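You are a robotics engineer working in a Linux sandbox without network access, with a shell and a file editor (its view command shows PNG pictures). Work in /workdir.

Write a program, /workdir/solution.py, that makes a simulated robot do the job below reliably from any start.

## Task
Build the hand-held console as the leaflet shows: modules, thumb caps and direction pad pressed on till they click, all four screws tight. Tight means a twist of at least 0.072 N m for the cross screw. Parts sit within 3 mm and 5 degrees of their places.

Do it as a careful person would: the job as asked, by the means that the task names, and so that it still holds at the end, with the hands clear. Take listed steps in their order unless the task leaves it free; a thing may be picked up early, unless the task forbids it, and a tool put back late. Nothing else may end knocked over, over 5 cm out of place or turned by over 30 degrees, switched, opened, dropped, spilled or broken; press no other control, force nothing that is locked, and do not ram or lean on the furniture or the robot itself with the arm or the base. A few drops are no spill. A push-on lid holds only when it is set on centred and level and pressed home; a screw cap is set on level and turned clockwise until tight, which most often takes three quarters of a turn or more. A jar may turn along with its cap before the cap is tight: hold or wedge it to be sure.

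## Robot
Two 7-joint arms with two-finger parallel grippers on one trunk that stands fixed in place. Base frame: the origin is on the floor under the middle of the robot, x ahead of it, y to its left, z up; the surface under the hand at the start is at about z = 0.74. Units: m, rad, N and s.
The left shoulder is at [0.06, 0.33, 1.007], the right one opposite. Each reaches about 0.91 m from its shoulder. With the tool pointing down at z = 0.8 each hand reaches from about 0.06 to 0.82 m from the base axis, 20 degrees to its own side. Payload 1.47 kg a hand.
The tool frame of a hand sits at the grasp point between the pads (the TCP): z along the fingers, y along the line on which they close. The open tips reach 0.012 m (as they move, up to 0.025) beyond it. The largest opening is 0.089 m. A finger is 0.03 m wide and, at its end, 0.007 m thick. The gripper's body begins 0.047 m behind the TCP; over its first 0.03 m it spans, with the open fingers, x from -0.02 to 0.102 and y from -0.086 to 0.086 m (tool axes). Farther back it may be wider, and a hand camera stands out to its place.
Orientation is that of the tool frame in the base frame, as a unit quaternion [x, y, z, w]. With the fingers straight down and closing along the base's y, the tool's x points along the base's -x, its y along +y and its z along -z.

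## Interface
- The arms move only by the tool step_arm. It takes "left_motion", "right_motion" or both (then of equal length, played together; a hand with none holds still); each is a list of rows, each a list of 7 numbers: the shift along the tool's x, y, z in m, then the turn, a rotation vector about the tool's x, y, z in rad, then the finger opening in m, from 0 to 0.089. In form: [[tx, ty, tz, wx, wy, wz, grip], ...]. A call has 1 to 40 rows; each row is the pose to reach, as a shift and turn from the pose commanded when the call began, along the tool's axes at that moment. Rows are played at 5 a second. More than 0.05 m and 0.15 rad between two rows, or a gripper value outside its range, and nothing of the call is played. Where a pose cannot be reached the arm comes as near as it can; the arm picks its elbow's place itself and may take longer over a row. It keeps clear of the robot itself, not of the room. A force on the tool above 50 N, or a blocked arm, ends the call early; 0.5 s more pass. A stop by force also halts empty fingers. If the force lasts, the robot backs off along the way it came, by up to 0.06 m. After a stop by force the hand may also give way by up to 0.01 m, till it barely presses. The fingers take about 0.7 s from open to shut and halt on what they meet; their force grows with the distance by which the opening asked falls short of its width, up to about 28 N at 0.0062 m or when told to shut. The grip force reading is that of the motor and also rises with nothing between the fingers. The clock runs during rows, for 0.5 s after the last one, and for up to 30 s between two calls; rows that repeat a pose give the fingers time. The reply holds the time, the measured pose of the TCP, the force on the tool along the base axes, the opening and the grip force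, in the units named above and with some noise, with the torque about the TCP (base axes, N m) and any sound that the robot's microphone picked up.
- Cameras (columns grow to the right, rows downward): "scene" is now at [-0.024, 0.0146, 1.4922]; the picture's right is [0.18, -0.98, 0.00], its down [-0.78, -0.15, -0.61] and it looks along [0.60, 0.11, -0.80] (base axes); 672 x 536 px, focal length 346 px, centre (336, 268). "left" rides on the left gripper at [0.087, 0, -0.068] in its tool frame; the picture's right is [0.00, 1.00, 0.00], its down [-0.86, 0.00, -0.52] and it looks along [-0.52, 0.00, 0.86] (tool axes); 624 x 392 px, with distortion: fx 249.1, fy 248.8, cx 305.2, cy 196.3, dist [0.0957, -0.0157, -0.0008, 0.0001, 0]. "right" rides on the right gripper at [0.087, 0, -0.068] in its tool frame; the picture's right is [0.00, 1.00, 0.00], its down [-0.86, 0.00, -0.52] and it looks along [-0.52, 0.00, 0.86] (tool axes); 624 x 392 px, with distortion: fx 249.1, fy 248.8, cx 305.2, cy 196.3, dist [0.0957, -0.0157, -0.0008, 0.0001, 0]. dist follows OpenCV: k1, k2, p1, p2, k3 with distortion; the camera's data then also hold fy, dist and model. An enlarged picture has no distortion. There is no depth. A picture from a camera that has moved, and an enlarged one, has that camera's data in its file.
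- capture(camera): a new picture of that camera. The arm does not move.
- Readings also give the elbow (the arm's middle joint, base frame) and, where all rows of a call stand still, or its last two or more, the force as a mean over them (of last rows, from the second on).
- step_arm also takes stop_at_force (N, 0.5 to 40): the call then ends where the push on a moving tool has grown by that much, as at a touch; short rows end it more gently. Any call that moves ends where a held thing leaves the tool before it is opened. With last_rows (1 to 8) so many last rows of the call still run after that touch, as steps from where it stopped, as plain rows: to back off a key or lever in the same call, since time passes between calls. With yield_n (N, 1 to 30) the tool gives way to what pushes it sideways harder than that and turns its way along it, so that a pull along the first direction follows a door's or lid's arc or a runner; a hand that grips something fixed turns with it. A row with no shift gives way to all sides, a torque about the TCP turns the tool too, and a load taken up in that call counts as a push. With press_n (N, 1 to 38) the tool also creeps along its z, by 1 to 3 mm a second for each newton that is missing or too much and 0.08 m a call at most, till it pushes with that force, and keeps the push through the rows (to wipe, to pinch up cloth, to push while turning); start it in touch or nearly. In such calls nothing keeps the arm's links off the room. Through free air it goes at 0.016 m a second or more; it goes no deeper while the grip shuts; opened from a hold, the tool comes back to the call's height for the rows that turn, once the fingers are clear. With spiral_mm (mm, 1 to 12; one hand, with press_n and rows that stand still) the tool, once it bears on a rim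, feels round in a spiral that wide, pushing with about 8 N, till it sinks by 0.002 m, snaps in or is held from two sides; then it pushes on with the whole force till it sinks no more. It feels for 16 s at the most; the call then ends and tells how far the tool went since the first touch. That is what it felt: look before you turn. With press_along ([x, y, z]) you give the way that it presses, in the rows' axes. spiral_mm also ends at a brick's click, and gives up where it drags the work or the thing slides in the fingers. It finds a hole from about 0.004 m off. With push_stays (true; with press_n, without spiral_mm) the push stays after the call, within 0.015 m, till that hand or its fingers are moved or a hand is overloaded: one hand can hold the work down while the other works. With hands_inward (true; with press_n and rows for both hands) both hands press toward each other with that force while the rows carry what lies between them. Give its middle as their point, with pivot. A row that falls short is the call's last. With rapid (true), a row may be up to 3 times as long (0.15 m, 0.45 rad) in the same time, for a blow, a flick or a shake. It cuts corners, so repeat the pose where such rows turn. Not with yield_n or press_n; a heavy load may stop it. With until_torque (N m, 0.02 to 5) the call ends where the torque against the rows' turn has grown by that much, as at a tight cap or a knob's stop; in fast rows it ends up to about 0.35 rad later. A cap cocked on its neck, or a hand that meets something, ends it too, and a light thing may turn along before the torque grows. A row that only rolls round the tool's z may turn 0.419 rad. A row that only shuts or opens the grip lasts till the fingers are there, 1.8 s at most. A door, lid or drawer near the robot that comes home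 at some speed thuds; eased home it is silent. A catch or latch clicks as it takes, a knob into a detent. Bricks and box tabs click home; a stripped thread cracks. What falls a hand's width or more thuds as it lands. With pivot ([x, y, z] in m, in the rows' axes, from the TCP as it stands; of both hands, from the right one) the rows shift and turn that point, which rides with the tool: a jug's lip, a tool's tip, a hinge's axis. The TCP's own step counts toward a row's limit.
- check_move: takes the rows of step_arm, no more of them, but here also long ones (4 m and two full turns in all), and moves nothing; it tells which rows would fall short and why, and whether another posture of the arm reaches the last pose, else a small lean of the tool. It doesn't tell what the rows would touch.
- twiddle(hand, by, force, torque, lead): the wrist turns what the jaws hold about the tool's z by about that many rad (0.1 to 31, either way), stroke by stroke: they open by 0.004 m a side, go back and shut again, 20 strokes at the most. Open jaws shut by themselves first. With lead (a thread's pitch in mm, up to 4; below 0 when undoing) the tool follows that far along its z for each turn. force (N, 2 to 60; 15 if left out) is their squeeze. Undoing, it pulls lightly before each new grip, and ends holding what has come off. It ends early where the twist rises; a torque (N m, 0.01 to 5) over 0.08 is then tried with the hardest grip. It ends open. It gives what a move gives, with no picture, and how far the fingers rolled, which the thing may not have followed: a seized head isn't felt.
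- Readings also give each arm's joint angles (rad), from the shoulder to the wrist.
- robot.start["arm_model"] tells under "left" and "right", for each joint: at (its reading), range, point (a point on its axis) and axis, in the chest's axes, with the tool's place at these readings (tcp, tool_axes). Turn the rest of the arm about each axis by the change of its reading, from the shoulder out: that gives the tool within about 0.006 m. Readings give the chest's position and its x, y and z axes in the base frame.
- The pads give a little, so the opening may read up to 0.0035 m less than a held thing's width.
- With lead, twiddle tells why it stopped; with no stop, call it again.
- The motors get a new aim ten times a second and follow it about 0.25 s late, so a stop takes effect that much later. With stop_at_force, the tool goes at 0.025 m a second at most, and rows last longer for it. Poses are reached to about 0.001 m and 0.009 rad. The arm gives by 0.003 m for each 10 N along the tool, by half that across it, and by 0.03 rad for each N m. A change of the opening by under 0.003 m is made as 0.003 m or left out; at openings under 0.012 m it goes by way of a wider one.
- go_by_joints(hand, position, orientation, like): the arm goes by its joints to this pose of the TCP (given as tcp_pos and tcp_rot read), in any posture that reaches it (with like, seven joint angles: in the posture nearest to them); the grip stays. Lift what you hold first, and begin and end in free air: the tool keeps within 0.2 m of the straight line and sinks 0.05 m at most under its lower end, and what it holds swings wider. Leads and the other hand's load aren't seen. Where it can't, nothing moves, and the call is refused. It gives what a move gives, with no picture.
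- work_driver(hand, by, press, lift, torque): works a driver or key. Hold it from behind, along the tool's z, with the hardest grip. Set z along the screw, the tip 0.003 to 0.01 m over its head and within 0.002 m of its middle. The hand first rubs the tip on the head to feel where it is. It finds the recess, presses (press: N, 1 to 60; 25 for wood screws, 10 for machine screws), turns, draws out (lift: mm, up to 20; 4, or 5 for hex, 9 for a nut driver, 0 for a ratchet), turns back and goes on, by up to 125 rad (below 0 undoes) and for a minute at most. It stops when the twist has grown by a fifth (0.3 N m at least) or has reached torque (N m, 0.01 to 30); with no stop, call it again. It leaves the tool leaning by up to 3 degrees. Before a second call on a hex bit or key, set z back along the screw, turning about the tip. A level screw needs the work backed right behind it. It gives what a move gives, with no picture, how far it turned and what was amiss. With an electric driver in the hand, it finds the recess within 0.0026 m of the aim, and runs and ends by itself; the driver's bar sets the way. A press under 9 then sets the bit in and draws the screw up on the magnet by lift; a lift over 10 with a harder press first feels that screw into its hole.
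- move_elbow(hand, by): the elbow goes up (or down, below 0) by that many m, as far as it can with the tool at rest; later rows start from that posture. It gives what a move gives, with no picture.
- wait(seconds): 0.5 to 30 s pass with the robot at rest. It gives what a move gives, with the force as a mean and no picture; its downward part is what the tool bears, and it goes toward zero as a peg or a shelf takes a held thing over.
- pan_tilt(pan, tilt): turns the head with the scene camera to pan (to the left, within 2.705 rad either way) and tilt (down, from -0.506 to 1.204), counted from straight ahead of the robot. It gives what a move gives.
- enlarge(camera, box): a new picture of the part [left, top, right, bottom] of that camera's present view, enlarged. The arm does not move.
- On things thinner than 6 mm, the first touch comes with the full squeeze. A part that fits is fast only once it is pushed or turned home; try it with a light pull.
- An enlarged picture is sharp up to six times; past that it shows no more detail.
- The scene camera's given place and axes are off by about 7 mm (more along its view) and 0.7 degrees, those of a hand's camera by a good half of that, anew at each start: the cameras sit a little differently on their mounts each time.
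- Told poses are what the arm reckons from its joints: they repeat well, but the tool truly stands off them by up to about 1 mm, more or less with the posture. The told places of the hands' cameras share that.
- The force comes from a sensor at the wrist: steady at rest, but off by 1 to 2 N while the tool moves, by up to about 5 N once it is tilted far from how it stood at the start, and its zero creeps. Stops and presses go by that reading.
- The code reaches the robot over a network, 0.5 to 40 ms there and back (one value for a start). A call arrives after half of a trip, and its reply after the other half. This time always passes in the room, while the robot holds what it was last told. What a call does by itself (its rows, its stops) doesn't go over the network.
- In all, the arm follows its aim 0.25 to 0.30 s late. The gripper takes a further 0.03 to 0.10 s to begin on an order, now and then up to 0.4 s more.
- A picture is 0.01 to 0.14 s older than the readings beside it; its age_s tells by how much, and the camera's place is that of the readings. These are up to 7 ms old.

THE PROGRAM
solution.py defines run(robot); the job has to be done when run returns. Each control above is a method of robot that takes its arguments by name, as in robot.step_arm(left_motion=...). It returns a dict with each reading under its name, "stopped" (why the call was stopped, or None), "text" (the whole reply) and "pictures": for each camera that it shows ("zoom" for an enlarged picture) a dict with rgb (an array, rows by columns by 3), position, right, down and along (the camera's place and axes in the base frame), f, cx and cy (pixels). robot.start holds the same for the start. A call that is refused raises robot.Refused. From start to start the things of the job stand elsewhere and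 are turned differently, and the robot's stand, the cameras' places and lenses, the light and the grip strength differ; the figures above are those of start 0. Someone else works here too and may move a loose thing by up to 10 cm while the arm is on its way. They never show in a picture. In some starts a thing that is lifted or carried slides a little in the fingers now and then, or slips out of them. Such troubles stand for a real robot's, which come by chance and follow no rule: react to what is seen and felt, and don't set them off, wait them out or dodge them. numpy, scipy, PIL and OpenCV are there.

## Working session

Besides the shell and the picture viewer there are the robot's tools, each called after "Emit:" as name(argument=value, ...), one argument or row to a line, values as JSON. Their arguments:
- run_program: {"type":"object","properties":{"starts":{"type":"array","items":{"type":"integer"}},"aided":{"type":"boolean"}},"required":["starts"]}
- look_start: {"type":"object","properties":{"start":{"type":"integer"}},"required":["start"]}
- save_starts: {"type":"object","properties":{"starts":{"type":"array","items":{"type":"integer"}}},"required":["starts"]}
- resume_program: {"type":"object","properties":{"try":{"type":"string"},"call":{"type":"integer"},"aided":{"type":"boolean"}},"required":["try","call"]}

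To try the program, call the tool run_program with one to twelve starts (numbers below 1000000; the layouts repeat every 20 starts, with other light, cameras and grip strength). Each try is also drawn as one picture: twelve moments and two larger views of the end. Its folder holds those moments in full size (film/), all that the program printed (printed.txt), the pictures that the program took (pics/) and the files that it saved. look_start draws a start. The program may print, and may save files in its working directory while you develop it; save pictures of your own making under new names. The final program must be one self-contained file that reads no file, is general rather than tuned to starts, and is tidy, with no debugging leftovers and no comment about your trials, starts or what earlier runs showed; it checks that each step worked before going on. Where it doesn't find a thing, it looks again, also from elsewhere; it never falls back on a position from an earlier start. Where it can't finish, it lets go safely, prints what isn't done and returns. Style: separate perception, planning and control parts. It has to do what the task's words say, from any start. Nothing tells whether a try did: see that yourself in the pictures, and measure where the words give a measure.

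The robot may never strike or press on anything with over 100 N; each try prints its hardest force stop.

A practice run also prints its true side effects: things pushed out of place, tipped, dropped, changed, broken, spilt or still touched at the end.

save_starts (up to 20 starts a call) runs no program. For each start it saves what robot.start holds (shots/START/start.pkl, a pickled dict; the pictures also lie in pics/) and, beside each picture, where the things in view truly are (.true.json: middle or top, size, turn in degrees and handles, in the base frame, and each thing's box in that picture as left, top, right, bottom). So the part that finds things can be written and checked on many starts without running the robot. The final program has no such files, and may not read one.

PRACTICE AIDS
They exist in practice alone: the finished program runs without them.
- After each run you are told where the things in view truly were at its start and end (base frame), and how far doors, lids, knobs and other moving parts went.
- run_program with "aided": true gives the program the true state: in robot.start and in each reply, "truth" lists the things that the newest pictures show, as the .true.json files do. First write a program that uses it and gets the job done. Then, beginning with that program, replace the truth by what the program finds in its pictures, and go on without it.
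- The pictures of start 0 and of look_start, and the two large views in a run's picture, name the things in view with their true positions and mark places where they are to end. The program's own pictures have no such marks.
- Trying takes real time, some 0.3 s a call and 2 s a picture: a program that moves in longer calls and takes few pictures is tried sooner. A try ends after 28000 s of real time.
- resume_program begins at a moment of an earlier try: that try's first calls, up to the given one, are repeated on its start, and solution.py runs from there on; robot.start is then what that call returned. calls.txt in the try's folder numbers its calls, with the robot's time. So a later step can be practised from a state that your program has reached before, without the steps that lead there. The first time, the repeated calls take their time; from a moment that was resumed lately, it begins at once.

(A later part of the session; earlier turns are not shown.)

```bash
cd /workdir; cat src/d_survey.py
```

```text
# ======================================================================== perception: finding things

BENCH_LOW, BENCH_HIGH = (0.18, -0.56), (0.98, 0.74)


def tinted(colours, tint):
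    """Which colours, given as shares of the bench's colour, go with a part's tint."""
    red, green, blue = np.moveaxis(colours, -1, 0)
    brightest, dimmest = colours.max(axis=-1), colours.min(axis=-1)
    grey = brightest < 1.22 * dimmest
    return {
        "pale": grey & (blue < 0.985 * green) & (green > 0.8),
        "green": (green > 1.18 * red) & (green > 1.08 * blue),
        "teal": (green > 1.18 * red) & (blue > 1.18 * red) & (green > 0.9 * blue),
        "blue": (blue > 1.2 * red) & (blue > 1.12 * green),
        "red": (red > 1.3 * green) & (green < 1.16 * blue),
        "orange": (red > 1.2 * green) & (green > 1.08 * blue),
        "taped": (red > 1.25 * blue) & (green > 1.2 * blue) & (red < 1.25 * green),
        "dark": (brightest < 1.3 * dimmest) & (green < 0.86),
        "metal": grey,
    }[tint]


def tint_share(shape, pose, views, bench_colours):
    """The share of the part's top, or of the battery's tape, that shows the colour expected of it."""
    steps = np.linspace(-0.42, 0.42, 9)
    spots = np.array([(x, y, 0) for x in steps for y in steps]) * shape.size
    if shape.tint == "taped":
        spots[:, 0] = -0.026 + spots[:, 0] / 12
    x, y, hx, hy, _, top, is_round = shape.solids.T
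    away = np.abs(spots[:, None, :2] - np.c_[x, y])
    over = np.where(is_round > 0, np.linalg.norm(away, axis=2) < 0.9 * hx, (away < np.c_[hx, hy]).all(axis=2))
    spots[:, 2] = (over * top).max(axis=1)
    shares = []
    for view, bench in zip(views, bench_colours):
        pixels = view.project(apply(pose, spots[over.any(axis=1)]))[0]
        pixels = pixels[view.inside(pixels) & ~view.masked(pixels)]
        if len(pixels):
            shares.append(tinted(view.sample(pixels[:, None])[:, 0] / bench, shape.tint))
    return float(np.concatenate(shares).mean()) if shares else 0.0


def bench_colour(view):
    """The commonest colour among the plain, nearly grey parts of a picture."""
    pixels = view.image[::6, ::6].reshape(-1, 3)
    grey = pixels[(pixels.max(axis=1) < 1.25 * pixels.min(axis=1)) & (pixels[:, 1] > 0.75 * np.median(pixels[:, 1]))]
    return np.median(grey if len(grey) else pixels, axis=0)


def rate(shape, result, views):
    """How much a fit looks like the part, from 0 to 1."""
    colour = tint_share(shape, result.pose, views, [bench_colour(view) for view in views])
    return result.quality * float(np.clip(0.3 + colour / 0.5, 0, 1))


def yaws_for(shape, step):
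    if shape.period == 0:
        return np.zeros(1)
    return np.linspace(0, shape.period, int(np.ceil(shape.period * shape.radius / (1.5 * step))), endpoint=False)


def recognise(shape, views, low, high, bases, step, blockers=(), count=3):
    """Fits of the part with its middle between two corners, each with its rating, the best first."""
    rated = []
    leaning = 0.25 if shape is BOARD else 0.01
    for base in bases:
        for _, pose in search(shape, views, low, high, base, step, yaws_for(shape, step), count):
            starts = [pose]
            if shape is BOARD:
                starts += [pose @ shift(z=-0.004) @ turn_x(side * 0.28) for side in (-1, 1)]
            for start in starts:
                result = settle_fit(shape, start, views, 2 * step, leaning, blockers)
                rated.append((rate(shape, result, views), result))
    return sorted(rated, key=lambda entry: -entry[0])


def settle_fit(shape, pose, views, doubt, leaning=0.01, blockers=(), rise=None):
    """Fits a part that lies about `doubt` from the given pose."""
    rise = rise or (0.006 if leaning > 0.05 else 0.0012)
    swing = 1e-4 if shape.period == 0 else 2 * doubt / shape.radius
    spread = [2 * doubt, 2 * doubt, rise, leaning, leaning, swing]
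    pixel = min(np.linalg.norm(view.eye - pose[:3, 3]) / view.focal for view in views)
    last = max(0.4 * MM, 1.5 * pixel)
    reaches = np.geomspace(max(doubt, last) * (2 if leaning > 0.05 else 1), last, 6 if leaning > 0.05 else 4)
    if shape is not LYING_SCREW:
        return fit(shape, pose, views, spread, reaches, blockers)
    result = fit(SCREW, pose @ Screw.LYING, views, [rise, 2 * doubt, 2 * doubt, 0.2, 0.01, 1e-4], reaches, blockers)
    head, axis = result.pose[:3, 3], result.pose[:3, 2]
    result.pose = flat(head[0], head[1], head[2] - Screw.LYING[2, 3], np.arctan2(axis[1], axis[0]))
    return result


def track(shape, pose, views, doubt, blockers=(), rises=(0.0,)):
    """Fits a level part whose place is known to within `doubt` and whose turn is about known."""
    step = max(0.4 * MM, doubt / 12)
    swing = 0 if shape.period == 0 else min(0.3, doubt / shape.radius)
    yaws = yaw_of(pose) + np.linspace(-swing, swing, 2 * int(swing * shape.radius / (2 * step)) + 1)
    found = [entry for rise in rises
             for entry in search(shape, views, pose[:2, 3] - doubt, pose[:2, 3] + doubt, pose[2, 3] + rise, step, yaws, 2)]
    starts = [pose] + [start for _, start in sorted(found, key=lambda entry: -entry[0])[:3]]
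    fits = [settle_fit(shape, start, views, 2 * step, blockers=blockers) for start in starts]
    return max(fits, key=lambda result: result.quality)


def best_turn(shape, pose, views, doubt, leaning, blockers=()):
    """The best fit among the turns at which the part looks nearly the same, with its rating."""
    count = 1 if shape.period < 6 else 4 if shape is PROCESSOR else 2
    fits = [settle_fit(shape, pose @ turn_z(2 * np.pi * k / count), views, doubt, leaning, blockers)
            for k in range(count)]
    return max(((rate(shape, result, views), result) for result in fits), key=lambda entry: entry[0])


def held_fit(shape, hold, tool, views):
    """Fits a part that is held about as `hold` says; it may have slid or swung between the pads."""
    shape, own = (SCREW, Screw.LYING) if shape is LYING_SCREW else (shape, np.eye(4))
    swing = 1e-4 if shape.period == 0 else 0.05
    pads = shift(z=0.02)
    nudges = [shift(x * MM, y * MM) for x, y in ((0, 0), (1.2, 0), (-1.2, 0), (0, 0.8), (0, -0.8))]
    slides = [shift(x * MM, 0, z * MM) @ pads @ turn_y(pitch) @ inverse(pads)
              for x in (0, 3, -3, 6, -6) for z in (0, 3) for pitch in (0, 0.1, -0.1)]
    best = None
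    for moves, depth, lean in ((nudges, 0.4 * MM, 0.03), (slides, 1.5 * MM, 0.06)):
        result = max((fit(shape, tool @ move @ hold @ own, views, [0.002, 0.002, depth, lean, lean, swing],
                          np.array([2.5, 1.5, 0.8, 0.5, 0.3]) * MM) for move in moves), key=lambda r: r.quality)
        best = result if best is None or result.quality > best.quality + 0.08 else best
        if best.quality > 0.72:
            break
    best.pose = best.pose @ inverse(own)
    return best


def bounds(shape, pose, margin):
    """The corners of a box round the part."""
    signs = np.array(list(itertools.product((-0.5, 0.5), (-0.5, 0.5), (0, 1))))
    return apply(pose, signs * (shape.size + [2 * margin, 2 * margin, 0]))


class Clutter:
    """What lies round a part, from close pictures: sharp edges and colours that are not its own."""

    def __init__(self, views, shape, pose, height):
        reach = shape.radius + 0.03
        self.plan = plan = Plan(views, pose[:2, 3] - reach, pose[:2, 3] + reach, height + 0.004, 0.5 * MM)
        detail = np.linalg.norm(plan.image - cv2.GaussianBlur(plan.image, (0, 0), 1.5), axis=2)
        colours = plan.image / np.median([bench_colour(view) for view in views], axis=0)
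        seen = cv2.erode(plan.valid.astype(np.uint8), disc(9)) > 0
        busy = (detail > max(5.0, 4.5 * np.median(detail[seen]))) | (colours.max(axis=2) > 1.3 * colours.min(axis=2))
        busy &= seen & ~plan.covered_by(shape, pose, 2.5 * MM)
        self.busy = cv2.morphologyEx(busy.astype(np.uint8), cv2.MORPH_CLOSE, disc(9))

    def share(self, points):
        return float(self.busy[self.plan.cells(points)].mean())


class Found:
    """A loose part where it was seen, with what lies round it."""

    def __init__(self, shape, pose, clutter=None):
        self.shape, self.pose, self.clutter = shape, pose, clutter


class Survey:
    """The bench from above: where it is bare, where the leaflet stands and where parts may lie."""

    def __init__(self, views, height, low=BENCH_LOW, high=BENCH_HIGH, step=1.2 * MM):
        self.views, self.height = views, height
        self.plan = plan = Plan(views, low, high, height + 0.004, step)
        xx, yy, _ = plan.tensor()
        self.edge = np.sqrt(xx + yy)
        colours = plan.image / np.median([bench_colour(view) for view in views], axis=0)
        odd = (colours.max(axis=2) > 1.2 * colours.min(axis=2)) | (colours[..., 1] < 0.66)
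        busy = (self.edge > max(3.2, 5 * np.median(self.edge[plan.valid]))) | odd | ~plan.valid
        busy = cv2.morphologyEx(busy.astype(np.uint8), cv2.MORPH_CLOSE, disc(0.009 / step))
        _, labels, stats, _ = cv2.connectedComponentsWithStats(1 - busy, connectivity=4)
        self.bare = labels == 1 + np.argmax(stats[1:, cv2.CC_STAT_AREA]) if len(stats) > 1 else labels < 0
        self.colours = colours

    def leaflet(self):
        found = search(LEAFLET, self.views, (0.68, -0.25), (0.96, 0.4), self.height, 2 * MM,
                       np.radians(np.arange(-4, 4.1, 0.5)), 1)
        return found[0][1] if found and found[0][0] > 0.25 else None

    def front_edge(self):
        middle = np.abs(self.plan.points[:, 0, 1]) < 0.2
        return float(self.plan.points[0, np.argmax(self.bare[middle].mean(axis=0) > 0.5), 0])

    def covered_by(self, shape, pose, margin):
        return self.plan.covered_by(shape, pose, margin)

    def apartness(self, shape, pose):
        """The share of bare bench in a band round the part."""
        band = self.covered_by(shape, pose, 11 * MM) & ~self.covered_by(shape, pose, 6 * MM)
        return float(self.bare[band].mean()) if band.any() else 0.0

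    def room(self, without=(), with_parts=(), margin=6 * MM):
        """For each cell the distance to the nearest thing, leaving some parts out and adding others."""
        bare = self.bare.copy()
        for shape, pose in without:
            bare |= self.covered_by(shape, pose, margin)
        for shape, pose in with_parts:
            bare &= ~self.covered_by(shape, pose, 0)
        return cv2.distanceTransform(bare.astype(np.uint8), cv2.DIST_L2, 5) * self.plan.step

    def windows(self, shape, allowed):
        """Boxes in which the part's middle may lie."""
        step = self.plan.step
        narrow = shape.size[:2].min()
        filled = cv2.erode((~self.bare & self.plan.valid).astype(np.uint8), disc(0.55 * narrow / step)) > 0
        tint = (tinted(self.colours, shape.tint) & ~self.bare).astype(np.float32)
        around = int(2 * shape.radius * (1 if shape.tint == "taped" else 0.5) / step) | 1
        share = cv2.blur(tint, (around, around))
        likely = filled & allowed & (share > (0.02 if shape.tint == "taped" else 0.12))
        _, _, stats, _ = cv2.connectedComponentsWithStats(likely.astype(np.uint8))
        boxes = [(self.plan.low + step * (s[:2] - 5), self.plan.low + step * (s[:2] + s[2:4] + 5)) for s in stats[1:]]
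        return [b for b in boxes if np.prod(b[1] - b[0]) < max(0.012, 12 * shape.size[0] * shape.size[1])]

    def specks(self, allowed):
        """Small grey spots full of edges, as a screw is, the likeliest first."""
        step = self.plan.step
        edge = np.minimum(self.edge, 12)
        mark = cv2.GaussianBlur(edge, (0, 0), 0.003 / step) - 1.5 * cv2.GaussianBlur(edge, (0, 0), 0.008 / step)
        coloured = (self.colours.max(axis=2) > 1.25 * self.colours.min(axis=2)) & self.plan.valid
        dark = cv2.blur(self.colours[..., 1], (7, 7)) < 0.74
        mark[cv2.dilate((coloured | dark).astype(np.uint8), disc(0.009 / step)) > 0] = 0
        near_bare = cv2.blur(self.bare.astype(np.float32), (int(0.034 / step),) * 2)
        mark *= np.clip(near_bare / 0.7, 0, 1) * allowed
        peaks = (mark == cv2.dilate(mark, disc(0.016 / step))) & (mark > 0.6)
        order = np.argsort(-mark[peaks])[:12]
        return [(min(1.0, float(m) / 4), flat(*p[:2], self.height, 0))
                for m, p in zip(mark[peaks][order], self.plan.points[peaks][order])]

    def candidates(self, shape, allowed):
        """Poses at which the part seems to lie, each with its rating, the best first."""
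        if shape is LYING_SCREW:
            return self.specks(allowed)
        step = float(np.clip(shape.radius / 45, 0.8 * MM, 2.5 * MM))
        rated = []
        for low, high in self.windows(shape, allowed):
            views = [view for view in self.views if view.inside(view.project(
                np.array([(x, y, self.height) for x in np.linspace(low[0], high[0], 3) + [-shape.radius, 0, shape.radius]
                          for y in np.linspace(low[1], high[1], 3) + [-shape.radius, 0, shape.radius]]))[0]).any()]
            if views:
                rated += recognise(shape, views, low, high, self.height + shape.rests, step)
        kept = []
        for rating, result in sorted(rated, key=lambda entry: -entry[0]):
            if rating > 0.25 and all(apart(result.pose, pose) > 0.4 * shape.size[:2].min() for _, pose in kept):
                kept.append((rating * min(1.0, 0.55 + 0.6 * self.apartness(shape, result.pose)), result.pose))
        return sorted(kept, key=lambda entry: -entry[0])
```

```bash
cd /workdir; cat src/e_planning.py
```

```text
# ======================================================================== planning: arms and grips

DOWN = np.diag([1.0, -1.0, -1.0, 1.0])
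CAMERA_LEAN = np.arctan2(0.5175, 0.8557)
CAMERA = shift(0.087, 0, -0.068) @ turn_y(-CAMERA_LEAN) @ turn_z(np.pi / 2)
WIDE_OPEN = 0.089
BENCH = 0.74
ABOVE_ALL = BENCH + 0.066
BODY = np.array([(x, y, z) for x in (-0.025, 0.105) for y in (-0.086, 0, 0.086) for z in (-0.047, -0.08)]
                + [(0.125, y, z) for y in (-0.05, 0.05) for z in (-0.06, -0.12)]
                + [(x, y, z) for x in (-0.04, 0.04) for y in (-0.04, 0.04) for z in (-0.12, -0.18, -0.24, -0.3)])


def finger_points(width):
    """Points on the outside of both fingers, in the tool frame."""
    half, tip = width / 2, finger_reach(width)
    ends = [(x, y, 0.0 if abs(x) < 0.014 else -0.002) for x in np.linspace(-0.015, 0.015, 11) for y in (0, 0.0035, 0.007)]
    backs = [(x, 0.0145, z) for x in np.linspace(-0.0095, 0.0095, 5) for z in (-0.009, -0.02)]
    return np.array([(x, side * (half + y), tip + z) for x, y, z in ends + backs for side in (-1, 1)])


def corners_of(shape):
    return np.array(list(itertools.product((-0.5, 0.5), (-0.5, 0.5), (0, 1)))) * shape.size


def equivalents(shape, pose, steps=12):
    """The poses in which the part looks the same."""
    period = shape.period or 2 * np.pi / steps
    return [pose @ turn_z(k * period) for k in range(int(round(2 * np.pi / period)))]


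class Kinematics:
    """One arm's joints, from the model that the robot gives."""

    def __init__(self, model, chest):
        self.axes = unit(model["axis"]) @ chest[:3, :3].T
        self.points = apply(chest, model["point"])
        self.at = np.array(model["at"])
        self.low, self.high = np.array(model["range"]).T
        self.tool = chest @ frame(Rotation.from_matrix(np.array(model["tool_axes"]).T).as_matrix(), model["tcp"])
        self.shoulder = self.points[0]

    def forward(self, joints):
        """The tool's pose, and a point on each joint's axis with that axis."""
        rot, pos = np.eye(3), np.zeros(3)
        points, axes = np.empty((7, 3)), np.empty((7, 3))
        for k, (point, axis, angle) in enumerate(zip(self.points, self.axes, joints - self.at)):
            points[k], axes[k] = rot @ point + pos, rot @ axis
            rot = rot @ rotation(axis, angle)
            pos = points[k] - rot @ point
        return frame(rot, pos) @ self.tool, points, axes

    def seed(self, pose):
        wrist = pose[:3, 3] - 0.247 * pose[:3, 2] - self.shoulder
        joints = np.array([np.sign(self.axes[0, 2]) * np.arctan2(wrist[1], wrist[0]), 0.3, 0, 1.5, 0, 1.3, 0])
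        tool, _, axes = self.forward(joints)
        rest = tool[:3, :3].T @ pose[:3, :3]
        joints[6] = np.arctan2(rest[1, 0] - rest[0, 1], rest[0, 0] + rest[1, 1]) * np.sign(axes[6] @ tool[:3, 2])
        return joints

    def solve(self, pose, seed=None):
        """Joint angles for the pose, with the elbow up; None where there are none."""
        if np.linalg.norm(pose[:3, 3] - 0.2 * pose[:3, 2] - self.shoulder) > 0.79:
            return None
        joints = self.seed(pose) if seed is None else np.array(seed, float)
        for _ in range(50):
            tool, points, axes = self.forward(joints)
            miss = np.r_[pose[:3, 3] - tool[:3, 3], 0.3 * Rotation.from_matrix(pose[:3, :3] @ tool[:3, :3].T).as_rotvec(),
                         -0.004 * joints[2]]
            jacobian = np.vstack([np.cross(axes, tool[:3, 3] - points).T, 0.3 * axes.T, 0.004 * np.eye(7)[2]])
            change = np.linalg.solve(jacobian.T @ jacobian + 1e-5 * np.eye(7), jacobian.T @ miss)
            joints = wrap(joints + change * min(1.0, 0.4 / max(np.abs(change).max(), 1e-9)))
            joints[3] = np.clip(joints[3] % (2 * np.pi), 0.45, 3.3) if joints[3] < -2 else max(joints[3], 0.45)
            if np.abs(change).max() < 1e-3:
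                break
        within = np.all((joints > self.low + 0.03) & (joints < self.high - 0.03))
        return joints if within and np.linalg.norm(miss[:6]) < 1 * MM else None

    def strain(self, pose):
        """How awkward the pose is for the arm; infinite where it should not be tried."""
        joints = self.solve(pose)
        if joints is None:
            return np.inf
        room = np.minimum(joints - self.low, self.high - joints)
        if joints[3] < 0.6 or room.min() < 0.1 or self.forward(joints)[1][3:6, 2].min() < BENCH + 0.13:
            return np.inf
        return float(3 * np.clip(0.5 - room, 0, None).sum() + 3 * max(0.0, 1.0 - joints[3])
                     + 2 * max(0.0, 0.35 - abs(joints[5])) + 0.1 * abs(joints[6]) + 0.1 * abs(joints[4]))

    def route(self, start, goal, depth=3):
        """Postures between which joint motion keeps the tool near the straight line."""
        middle = self.forward((start + goal) / 2)[0]
        straight = (self.forward(start)[0][:3, 3] + self.forward(goal)[0][:3, 3]) / 2
        away = middle[:3, 3] - straight
        if depth and (np.linalg.norm(away) > 0.06 or away[2] < -0.008):
            via = self.solve(frame(middle[:3, :3], straight), (start + goal) / 2)
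            if via is not None:
                return self.route(start, via, depth - 1) + self.route(via, goal, depth - 1)
        return [goal]


class Room:
    """What the hands have to keep off: the bench and the leaflet at its back."""

    def __init__(self):
        self.foot = flat(0.78, 0.1, BENCH, 0)

    def gap(self, points):
        """The least distance from the points to the leaflet's face."""
        return float(-apply(inverse(self.foot @ turn_y(LEAFLET_LEAN)), points)[:, 0].max())

    def admits(self, tool, width):
        body = apply(tool, BODY)
        return (body[:, 2].min() > BENCH + 0.035 and self.gap(body) > 0.008
                and self.gap(apply(tool, finger_points(width))) > 0.003)


class Grip:
    """A way to take a part: where the finger tips are in the part's frame, and how far apart.

    At a yaw of zero the fingers close along the part's y. A lean turns the tool about that line, a roll across it.
    `edge` is how far from the middle of the fingers' ends the part is taken.
    """

    def __init__(self, x, y, tips, yaw, width, play=12, edge=0, lean=0.0, roll=0.0):
        self.tips, self.width = tips * MM, width * MM
        self.opening = min(WIDE_OPEN, self.width + play * MM)
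        self.slant = float(np.hypot(lean, roll))
        tool = (flat(x * MM, y * MM, 0, yaw) @ DOWN @ turn_y(lean) @ turn_x(roll)
                @ shift(-edge * MM, 0, -finger_reach(self.width)))
        self.tool = shift(z=self.tips - apply(tool, finger_points(self.width))[:, 2].min()) @ tool

    def footprint(self):
        """Points of the part's frame that the fingers sweep, with a margin."""
        ys = np.linspace(self.width / 2, self.opening / 2 + 0.0095, 12)
        return apply(self.tool, [(x, side * y, finger_reach(self.width))
                                 for x in np.linspace(-0.017, 0.017, 24) for y in ys for side in (-1, 1)])


def either_way(x, y, tips, yaw, width, play=12, leans=(0,), rolls=(0,), edge=9):
    """A grip with the camera on one side or the other. A leaning one takes the part near the lower finger corner."""
    return [Grip(x, y, tips, yaw + turn, width, play, -edge * np.sign(lean), lean, roll)
            for turn in (0, np.pi) for lean in leans for roll in rolls]


def looking_at(point, distance, yaw, slant=0.0):
    """The tool's pose at which the camera has the point a little above the middle of its picture.

    Without a slant the camera is right over the point; with one it stands off to the tool's x.
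    """
    rot = turn_z(yaw) @ DOWN @ turn_y(CAMERA_LEAN - 0.17 - slant)
    sight = (rot @ CAMERA)[:3, :3] @ [0, -np.sin(0.17), np.cos(0.17)]
    return frame(rot[:3, :3], np.asarray(point) - distance * sight - rot[:3, :3] @ CAMERA[:3, 3])


def spread_out(poses, count):
    """Some of the poses, as differently turned as can be."""
    turns = Rotation.from_matrix([pose[:3, :3] for pose in poses])
    axes = np.array([pose[:3, 2] for pose in poses])
    nearest, chosen = np.full(len(poses), np.inf), [0]
    while len(chosen) < min(count, len(poses)):
        last = chosen[-1]
        other = (turns * turns[last].inv()).magnitude() + np.linalg.norm(axes - axes[last], axis=1)
        nearest = np.minimum(nearest, other)
        chosen.append(int(np.argmax(nearest)))
    return [poses[k] for k in chosen]


def free_places(survey, room, size, margin, yaws):
    """Level poses at which a thing of this size stands on bare bench, with the room left round each."""
    places = np.stack(np.meshgrid(np.arange(0.28, 0.68, 0.008), np.arange(-0.3, 0.45, 0.008)), axis=-1).reshape(-1, 2)
    radius = min(size[1] / 2, 0.014)
    xs, ys = (np.linspace(radius - s / 2, s / 2 - radius, int(s / 0.012) + 1) for s in size[:2])
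    spots = np.array([(x, y, 0) for x in xs for y in ys])
    for yaw in yaws:
        spare = room[survey.plan.cells(places[:, None] + apply(turn_z(yaw), spots)[:, :2])].min(axis=1) - radius
        yield yaw, places[spare > margin], spare[spare > margin]


def relay_places(survey, shape, pose, shoulders):
    """Free places for a part that both hands reach, the best first."""
    room = survey.room(without=[(shape, pose)])
    found = []
    for yaw, places, spare in free_places(survey, room, shape.size, 0.012, np.radians(np.arange(0, 180, 30))):
        reach = np.linalg.norm(places[:, None] - np.array(shoulders)[:, :2], axis=2)
        cost = (10 * np.clip(np.maximum(reach - 0.58, 0.36 - reach), 0, None).sum(axis=1)
                + 30 * np.clip(0.045 - spare, 0, None) + 0.5 * np.linalg.norm(places - pose[:2, 3], axis=1)
                + 20 * np.clip(survey.front_edge() + 0.06 + shape.radius / 2 - places[:, 0], 0, None))
        if len(places):
            found += [(cost.min(), flat(*places[np.argmin(cost)], survey.height, yaw + turn)) for turn in (0, np.pi)]
    return sorted(found, key=lambda entry: entry[0])


def work_spot(survey, seen_at, shoulders):
    """Where the back shell is best built on: within reach of the nearer hand for sure, and of both if possible."""
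    room = survey.room(without=[(BACK, seen_at)])
    near, far = sorted(shoulders, key=lambda shoulder: np.linalg.norm(shoulder - seen_at[:3, 3]))
    best = np.inf, seen_at
    here = [(yaw_of(seen_at), seen_at[None, :2, 3], np.array([0.03]))]
    options = free_places(survey, room, BACK.size, 0.012, yaw_of(seen_at) + np.radians(np.arange(-90, 90, 10)))
    for moved, (yaw, places, spare) in enumerate(itertools.chain(here, options)):
        if not len(places):
            continue
        corners, ends = (places[:, None] + apply(turn_z(yaw), points)[:, :2]
                         for points in (corners_of(BACK)[::2], [(-0.086, 0, 0), (0.086, 0, 0)]))
        first, second = np.linalg.norm(corners - near[:2], axis=2), np.linalg.norm(ends - far[:2], axis=2)
        cost = (40 * np.clip(np.maximum(first - 0.68, 0.29 - first), 0, None).max(axis=1)
                + np.clip(15 * np.maximum(second - 0.65, 0.33 - second).max(axis=1), 0, 0.9) + 0.5 * second.max(axis=1)
                + 20 * np.clip(survey.front_edge() + 0.05 - corners[..., 0].min(axis=1), 0, None)
                + 30 * np.clip(0.032 - spare, 0, None) + 0.05 * abs(wrap(yaw - yaw_of(seen_at))) + 0.1 * bool(moved))
        if cost.min() < best[0]:
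            best = cost.min(), flat(*places[np.argmin(cost)], seen_at[2, 3], yaw)
    return best[1]

# ======================================================================== planning: the steps of the leaflet

QUARTER = np.pi / 2
LEANS = (0, 0.3, -0.3, 0.6, -0.6)


class Step:
    """One part and its seat in the console.

    `guide` is the fitted part that the seat belongs to, `entry` the height over the seat at which the part
    first meets it. A part that clicks home has a `crown`, the point on its top where it may be pressed, and the
    `forces` that it takes while it is held.
    """

    def __init__(self, shape, seat, guide, grips, entry, crown=None, forces=()):
        self.shape, self.seat, self.guide, self.grips = shape, shift(*np.array(seat) * MM), guide, grips
        self.entry, self.forces = entry * MM, forces
        self.crown = None if crown is None else np.array(crown) * MM

    def seats(self):
        """The poses in the console that the part may be brought to."""
        if self.shape is LYING_SCREW:
            return [seat @ inverse(Screw.LYING) for seat in equivalents(SCREW, self.seat, 24)]
        return equivalents(self.shape, self.seat)


def two_ways(shape, tips, along_y, along_x, **slants):
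    return either_way(0, 0, tips, 0, along_y, **slants) + either_way(0, 0, tips, QUARTER, along_x, **slants)


INNER_STEPS = [
    *(Step(SPEAKER, (x, -31, 3), BACK, [Grip(0, 0, 3.8, 0, 28)], 4) for x in (-57.5, 57.5)),
    Step(BATTERY, (0, 7, 3), BACK, two_ways(BATTERY, 3.8, 36, 60), 4),
    Step(BOARD, (0, 4, 13), BACK, either_way(86, -16, 15, QUARTER, 28.6), 7),
    Step(AMPLIFIER, (33.15, 4, 15.8), BOARD, either_way(-6, 0, 2.5, 0, 34), 6, (0, 3, 14.4), (10,)),
    Step(PROCESSOR, (-23.75, 4, 15.8), BOARD, either_way(0, 0, 2.5, 0, 40), 6, (0, 0, 14.6), (10,)),
    Step(SCREEN, (0, 4, 31.5), BOARD, either_way(0, 0, 1, 0, 58), 5),
    Step(FRONT, (0, 0, 14), BACK, either_way(0, -39, 21.5, 0, 32, 16), 26),
]
SCREW_STEPS = [Step(LYING_SCREW, (x, y, 47.5), FRONT, [Grip(0, 0, 0.9, 0, 9, 10, edge=-11.5)], 4) for x, y in SCREW_HOLES]
OUTER_STEPS = [
    Step(PAD, (-86, -12, 35.3), FRONT, [Grip(0, 0, 9, 0, 27)], 7, (0, 0, 14), (10, 19)),
    *(Step(CAP, (x, 23, 36), FRONT, [Grip(0, 0, 10.5, 0, 19)], 9, (0, 0, 15), (6, 11)) for x in (-86, 86)),
]
LOOSE_GRIPS = {
    BACK: either_way(0, -53.5, 4.5, 0, 3, 20) + either_way(0, 53.5, 4.5, 0, 3, 14),
    SPEAKER: [Grip(0, 0, 1.5, 0, 28, edge=-9 * np.sign(lean), lean=lean) for lean in LEANS],
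    BATTERY: two_ways(BATTERY, 1.5, 36, 60, leans=LEANS),
    BOARD: [grip for yaw in (QUARTER, QUARTER - 0.7, QUARTER + 0.7)
            for grip in either_way(86, -16, 15, yaw, 28.6, leans=LEANS, edge=4)],
    AMPLIFIER: two_ways(AMPLIFIER, 1.5, 34, 24, leans=LEANS),
    PROCESSOR: two_ways(PROCESSOR, 1.5, 40, 40, leans=LEANS),
    SCREEN: either_way(0, 0, 1, 0, 58, leans=LEANS, edge=13),
    FRONT: either_way(0, -39, 12, 0, 32, 16, leans=LEANS) + either_way(0, 43, 12, 0, 24, 16, leans=LEANS),
    PAD: [Grip(0, 0, 6, 0, 27, edge=-9 * np.sign(lean), lean=lean) for lean in LEANS],
    CAP: [Grip(0, 0, 6, 0, 19, edge=-9 * np.sign(lean), lean=lean) for lean in LEANS],
    LYING_SCREW: [Grip(0, 0, 1, 0, 9, 10, edge=-12 * np.sign(lean), lean=lean, roll=roll)
                  for lean in LEANS for roll in (0, 0.2, -0.2)],
}


class Console:
    """Where the console stands and what has been fitted so far."""

    def __init__(self):
        self.pose = None
        self.fitted = []

    def blockers(self, but=None):
        return [(shape.solids, self.pose @ seat) for shape, seat in self.fitted if shape is not but]

    def pose_of(self, part):
        return self.pose @ next(seat for shape, seat in self.fitted if shape is part)

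    def correct(self, part, seen_at):
        self.pose = seen_at @ inverse(self.pose_of(part)) @ self.pose


class Way:
    """A way to move a part: by which hand and grip, from which of its like poses, to where and at what cost."""

    def __init__(self, cost=np.inf, hand=None, grip=None, start=None, goal=None):
        self.cost, self.hand, self.grip, self.start, self.goal = cost, hand, grip, start, goal


def cheapest(ways):
    return min(ways, key=lambda way: way.cost, default=Way())


class Planner:
    """Chooses hands, grips and places to look from."""

    def __init__(self, hands, room, console):
        self.hands, self.room, self.console = hands, room, console
        self.failed_grasps = []

    def viewpoint(self, point, distance, hands):
        """A hand and a pose from which its camera looks down on the point."""
        ways = []
        for hand in hands:
            outward = np.arctan2(*(point - hand.arm.shoulder)[1::-1])
            far = 3 * np.linalg.norm(point - hand.arm.shoulder) + 0.2 * hand.parked
            for turn, slant in itertools.product((0, -0.7, 0.7, -1.5, 1.5, 3), (0, -0.3, 0.3, -0.6)):
                pose = hand.raised(looking_at(point, distance, outward + turn, slant))
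                if self.room.admits(pose, WIDE_OPEN):
                    ways.append(Way(hand.arm.strain(pose) + far + 2 * abs(slant) + 0.05 * abs(turn), hand, goal=pose))
                    if ways[-1].cost < far + 0.25:
                        break
        return cheapest(ways)

    def calibration_poses(self, hand, pose):
        """Poses from which the hand's camera sees a shell from many sides."""
        poses = [hand.raised(looking_at(apply(pose, (x, 0, 0)), distance, yaw, slant))
                 for x, distance, slant in ((0, 0.2, 0), (0.04, 0.21, 0.37), (-0.04, 0.21, 0.37), (0, 0.24, -0.35))
                 for yaw in np.radians([0, 45, -45, 90, -90, 135, -135, 180])]
        poses = [p for p in poses if self.room.admits(p, WIDE_OPEN) and hand.arm.strain(p) < 1.5]
        return sorted(spread_out(poses, 7), key=lambda p: hand.arm.solve(p)[6]) if poses else []

    def first_within_reach(self, hand, poses):
        """The first of the poses that the hand can take over the things on the bench, or else the last."""
        poses = [hand.raised(pose) for pose in poses]
        return next((p for p in poses if self.room.admits(p, hand.opening) and hand.arm.strain(p) < 3), poses[-1])

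    def tool_cost(self, hand, tool, grip):
        if not self.room.admits(tool, grip.opening):
            return np.inf
        cost = hand.arm.strain(tool)
        return cost if np.isinf(cost) else max(cost, hand.arm.strain(shift(z=0.07) @ tool))

    def pick_cost(self, hand, pose, grip, clutter):
        tool = pose @ grip.tool
        cost = self.tool_cost(hand, tool, grip) + 2 * grip.slant
        if clutter is not None and pose[2, 3] + grip.tips < BENCH + 0.02:
            cost += 200 * max(0.0, clutter.share(apply(pose, grip.footprint())) - 0.004)
        alike = [apart(tool, failed) < 0.015 and abs(tool[:3, 1] @ failed[:3, 1]) > 0.9 for failed in self.failed_grasps]
        return cost + 2 * sum(alike)

    def seat_cost(self, hand, seat, grip):
        fingers = apply(seat @ grip.tool, finger_points(grip.width + 6 * MM))
        room = min(clearance(fingers + [0, 0, 1.5 * MM], *blocker) for blocker in self.console.blockers())
        return self.tool_cost(hand, seat @ grip.tool, grip) + 1000 * max(0.0, 2 * MM - room)

    def bench_cost(self, hand, place, grip):
        return self.tool_cost(hand, place @ grip.tool, grip)

    def choose(self, found, goals, grips, cost_there, hands=None):
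        """The cheapest way from where the part lies to one of the goals, which come with a cost each."""
        ways = []
        for hand, grip in itertools.product(hands or self.hands, grips):
            here = cheapest(Way(self.pick_cost(hand, pose, grip, found.clutter), start=pose)
                            for pose in equivalents(found.shape, found.pose))
            if here.cost < cheapest(ways).cost:
                there = cheapest(Way(cost + cost_there(hand, goal, grip), goal=goal) for cost, goal in goals)
                ways.append(Way(here.cost + there.cost + 0.1 * hand.parked, hand, grip, here.start, there.goal))
        return cheapest(ways)

    def to_seat(self, step, found):
        seats = [(0, self.console.pose @ seat) for seat in step.seats()]
        return self.choose(found, seats, step.grips, self.seat_cost)

    def to_relay(self, step, found, survey):
        """The way to a free place on the bench from which the part is easily fitted."""
        places = relay_places(survey, found.shape, found.pose, [hand.arm.shoulder for hand in self.hands])[:8]
        goals = [(cost + self.to_seat(step, Found(found.shape, place)).cost, turned)
                 for cost, place in places[:1 if found.shape.period == 0 else None] for turned in [place]]
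        if found.shape.period == 0 and goals:
            goals = [(goals[0][0], place) for place in equivalents(found.shape, goals[0][1])]
        return self.choose(found, [goal for goal in goals if np.isfinite(goal[0])], LOOSE_GRIPS[found.shape],
                           self.bench_cost)
```

```bash
cd /workdir; cat src/f_control.py
```

```text
# ======================================================================== control

class Setback(Exception):
    """Something did not go as planned; the step may be tried again."""


class Camera:
    """Takes enlarged pictures of the place that matters."""

    def __init__(self, robot, name, picture):
        self.robot, self.name = robot, name
        self.focal = float(picture["f"])
        self.centre = np.array([picture["cx"], picture["cy"]])
        self.size = np.array(picture["rgb"].shape[1::-1], float)

    def boxes(self, pose, points, pixel, most):
        """At most so many boxes that cover the points, as near to the wanted pixel size as that allows."""
        local = apply(inverse(pose), points)
        local = local[local[:, 2] > 0.03]
        if not len(local):
            return []
        spots = local[:, :2] / local[:, 2:] * self.focal + self.centre
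        low, high = (np.clip(corner, 0, self.size) for corner in (spots.min(axis=0), spots.max(axis=0)))
        zoom = np.clip(np.median(local[:, 2]) / (self.focal * pixel), 1, 6)
        while True:
            side = self.size / zoom
            counts = np.maximum(np.ceil((high - low - 0.05 * side) / (0.95 * side)), 1).astype(int)
            if counts.prod() <= most or zoom == 1:
                break
            zoom = max(1, zoom * 0.95)
        starts = [np.clip(np.linspace(a, b - s, n) if n > 1 else [(a + b - s) / 2], 0, limit - s)
                  for a, b, s, n, limit in zip(low, high, side, counts, self.size)]
        return [[float(v) for v in (x, y, x + side[0], y + side[1])] for y in starts[1] for x in starts[0]]

    def pictures(self, pose, points, pixel, most):
        return [self.robot.enlarge(camera=self.name, box=box)["pictures"]["zoom"]
                for box in self.boxes(pose, points, pixel, most)]


class Hand:
    """One arm with its gripper and camera. Its pose is reckoned in the same frame as its pictures."""

    def __init__(self, robot, side, room):
        start = robot.start
        self.robot, self.side, self.room = robot, side, room
        self.arm = Kinematics(start["arm_model"][side], frame(np.array(start["chest axes"]).T, start["chest position"]))
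        self.camera = Camera(robot, side, start["pictures"][side])
        self.mount, self.calibrated = np.eye(4), False
        self.bias = np.eye(4)
        self.bench = BENCH
        self.parked = False
        self.load = None
        self.snaps = 0
        self.note(start)
        self.opening = self.width

    def note(self, reply):
        def reading(name):
            return reply[f"{self.side}_{name}"]
        self.reading = frame(Rotation.from_quat(reading("tcp_rot")).as_matrix(), reading("tcp_pos"))
        self.joints = np.array(reading("joint angles"))
        self.force, self.moment = np.array(reading("force")), np.array(reading("moment"))
        self.width = float(reading("grip_width"))
        self.stopped, self.text = reply.get("stopped"), reply.get("text", "")
        self.snaps += any("snap" in line for line in self.text.splitlines() if line.startswith("heard"))

    @property
    def pose(self):
        return frame(self.bias[:3, :3] @ self.reading[:3, :3], self.reading[:3, 3] + self.bias[:3, 3])

    def photograph(self, points, pixel=0.15 * MM, most=1):
        pictures = self.camera.pictures(self.pose @ CAMERA @ self.mount, points, pixel, most)
        views = [View(picture, self.mount) for picture in pictures]
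        if not views:
            raise Setback("the place is out of the camera's sight")
        tool = views[0].told @ inverse(CAMERA)
        self.bias = frame(tool[:3, :3] @ self.reading[:3, :3].T, tool[:3, 3] - self.reading[:3, 3])
        for view in views:
            view.covers = [(gripper_solids(self.width), tool)]
        return views

    def outline(self):
        """Points on the gripper and on what it holds, in the tool frame."""
        points = np.r_[BODY, finger_points(max(self.opening, self.width))]
        return points if self.load is None else np.r_[points, apply(self.load.hold, corners_of(self.load.shape))]

    def check_load(self):
        if self.load is not None and (self.width < self.load.width - 3.5 * MM or "left the" in (self.stopped or "")):
            shape, self.load = self.load.shape, None
            raise Setback(f"the {shape.name} slipped out of the fingers")

    def play(self, steps, **options):
        """Plays rows, each a shift and turn from the present pose."""
        rows = [[*map(float, step), float(self.opening)] for step in steps]
        self.parked = False
        self.note(self.robot.step_arm(**{f"{self.side}_motion": rows}, **options))
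        self.check_load()

    def rest(self):
        """Stands still for a moment, which gives a steady force reading."""
        self.play([np.zeros(6)] * 2)
        return self.force

    def glide(self, target, pace=0.02, **options):
        """Goes straight to the target, by at most `pace` in a row. Tells whether it came there unstopped."""
        while True:
            way = untwist(inverse(self.pose) @ target)
            count = int(max(1, np.ceil(np.linalg.norm(way[:3]) / pace), np.ceil(np.linalg.norm(way[3:]) / 0.12)))
            self.play([way * (k + 1) / count for k in range(min(count, 40))], **options)
            if self.stopped or count <= 40:
                return not self.stopped

    def settle(self, target, points=((0, 0, 0.025),), tolerance=0.35 * MM):
        """Corrects the pose until the given points of the tool are over their places.

        The arm does not answer to very small changes, so each correction is made as a little hop.
        """
        for _ in range(3):
            miss = apply(target, points) - apply(self.pose, points)
            if np.linalg.norm(miss[:, :2], axis=1).max() < tolerance and np.abs(miss[:, 2]).max() < 2 * tolerance:
                break
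            self.play([untwist(inverse(self.pose) @ pose) for pose in (shift(z=2.6 * MM) @ target, target)])
            if self.stopped:
                raise Setback("the hand met something")

    def set_fingers(self, opening):
        self.opening = float(np.clip(opening, 0, WIDE_OPEN))
        self.play([np.zeros(6)] * 2)

    def raised(self, pose):
        """The pose, lifted until the fingers and their load pass over everything on the bench."""
        return shift(z=max(0.0, ABOVE_ALL - apply(pose, self.outline())[:, 2].min())) @ pose

    def rise(self):
        above = self.raised(self.pose)
        if above[2, 3] - self.pose[2, 3] > 0.004:
            self.glide(above, 0.015)

    def course(self, goal):
        """Postures that lead to the goal clear of the leaflet and of the things on the bench."""
        points, courses = self.outline(), []
        for back, up in ((0, 0), (0, 0.03), (0.05, 0), (0, 0.07), (0.1, 0), (0.06, 0.07), (0.16, 0.03), (0.12, 0.12)):
            stations = [shift(-back * (pose[0, 3] > 0.5), 0, up) @ pose
                        for pose in (self.pose, goal) if up or (back and pose[0, 3] > 0.5)]
            postures = [self.joints]
            for station in stations + [goal]:
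                joints = self.arm.solve(station)
                postures += [] if joints is None else self.arm.route(postures[-1], joints)
            if joints is None:
                raise Setback("the arm does not reach there")
            swept = [apply(self.arm.forward(a + (b - a) * s)[0], points)
                     for a, b in zip(postures, postures[1:]) for s in np.linspace(0, 1, 9)]
            gaps, heights = [self.room.gap(at) for at in swept], [at[:, 2].min() for at in swept]
            lack = max(min(0.02, gaps[0] - 0.002, gaps[-1] - 0.002) - min(gaps),
                       min(ABOVE_ALL, heights[0], heights[-1]) - 0.009 - min(heights))
            courses.append((lack, postures[1:]))
            if lack < 0:
                break
        return min(courses, key=lambda entry: entry[0])[1]

    def swing(self, goal):
        """Goes by the joints to a pose in free air."""
        postures = self.course(goal)
        self.parked = False
        for joints in postures:
            pose = goal if joints is postures[-1] else self.arm.forward(joints)[0]
            quaternion = Rotation.from_matrix(self.bias[:3, :3].T @ pose[:3, :3]).as_quat()
            try:
                self.note(self.robot.go_by_joints(hand=self.side, position=(pose[:3, 3] - self.bias[:3, 3]).tolist(),
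                                                  orientation=quaternion.tolist(), like=joints.tolist()))
            except self.robot.Refused:
                self.glide(pose, 0.03, stop_at_force=10)
                if np.linalg.norm(self.pose[:3, 3] - pose[:3, 3]) > 0.005:
                    raise Setback("the arm finds no way there") from None
            self.check_load()
            if self.stopped:
                raise Setback(f"the arm was stopped ({self.stopped})")

    def travel(self, target):
        """Rises, crosses over to the target and comes down to it."""
        self.rise()
        above = self.raised(target)
        way = untwist(inverse(self.pose) @ above)
        if np.linalg.norm(way[:3]) < 0.13 and np.linalg.norm(way[3:]) < 0.4:
            self.glide(above, 0.03)
        else:
            self.swing(above)
        if above[2, 3] - target[2, 3] > 1 * MM and not self.glide(target, 0.01, stop_at_force=5):
            raise Setback("the hand met something on its way down")

    def park(self):
        """Takes the arm out of the other's way and out of the head camera's sight."""
        if not self.parked:
            side = np.sign(self.arm.shoulder[1])
            self.travel(flat(0.2, side * 0.68, 1.0, side * 1.2) @ DOWN)
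            self.parked = True

    def feel_down(self, distance, force=3.0, pace=0.6 * MM):
        """Goes down slowly until it touches. Tells whether it did."""
        return not self.glide(shift(z=-distance) @ self.pose, pace, stop_at_force=force)

    def press(self, forces):
        """Pushes along the tool, harder each time until something snaps, and eases off. Tells whether it snapped."""
        snaps = self.snaps
        for force in forces:
            self.play([np.zeros(6)] * 7, press_n=force, yield_n=1)
            if self.snaps > snaps:
                break
        for lighter in (25, 15, 8, 3, 1):
            if lighter < force:
                self.play([np.zeros(6)] * 5, press_n=lighter, yield_n=1)
        return self.snaps > snaps

    def withdraw(self):
        """Draws straight back from what the fingers have let go of, and rises."""
        self.glide(self.pose @ shift(z=-0.012), 3 * MM)
        self.rise()

    def let_go(self, opening):
        self.load = None
        self.set_fingers(opening)


class Load:
    """A part between the fingers: its pose in the tool frame and the opening that it gives."""

    def __init__(self, shape, hold, width):
        self.shape, self.hold, self.width = shape, hold, width
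```

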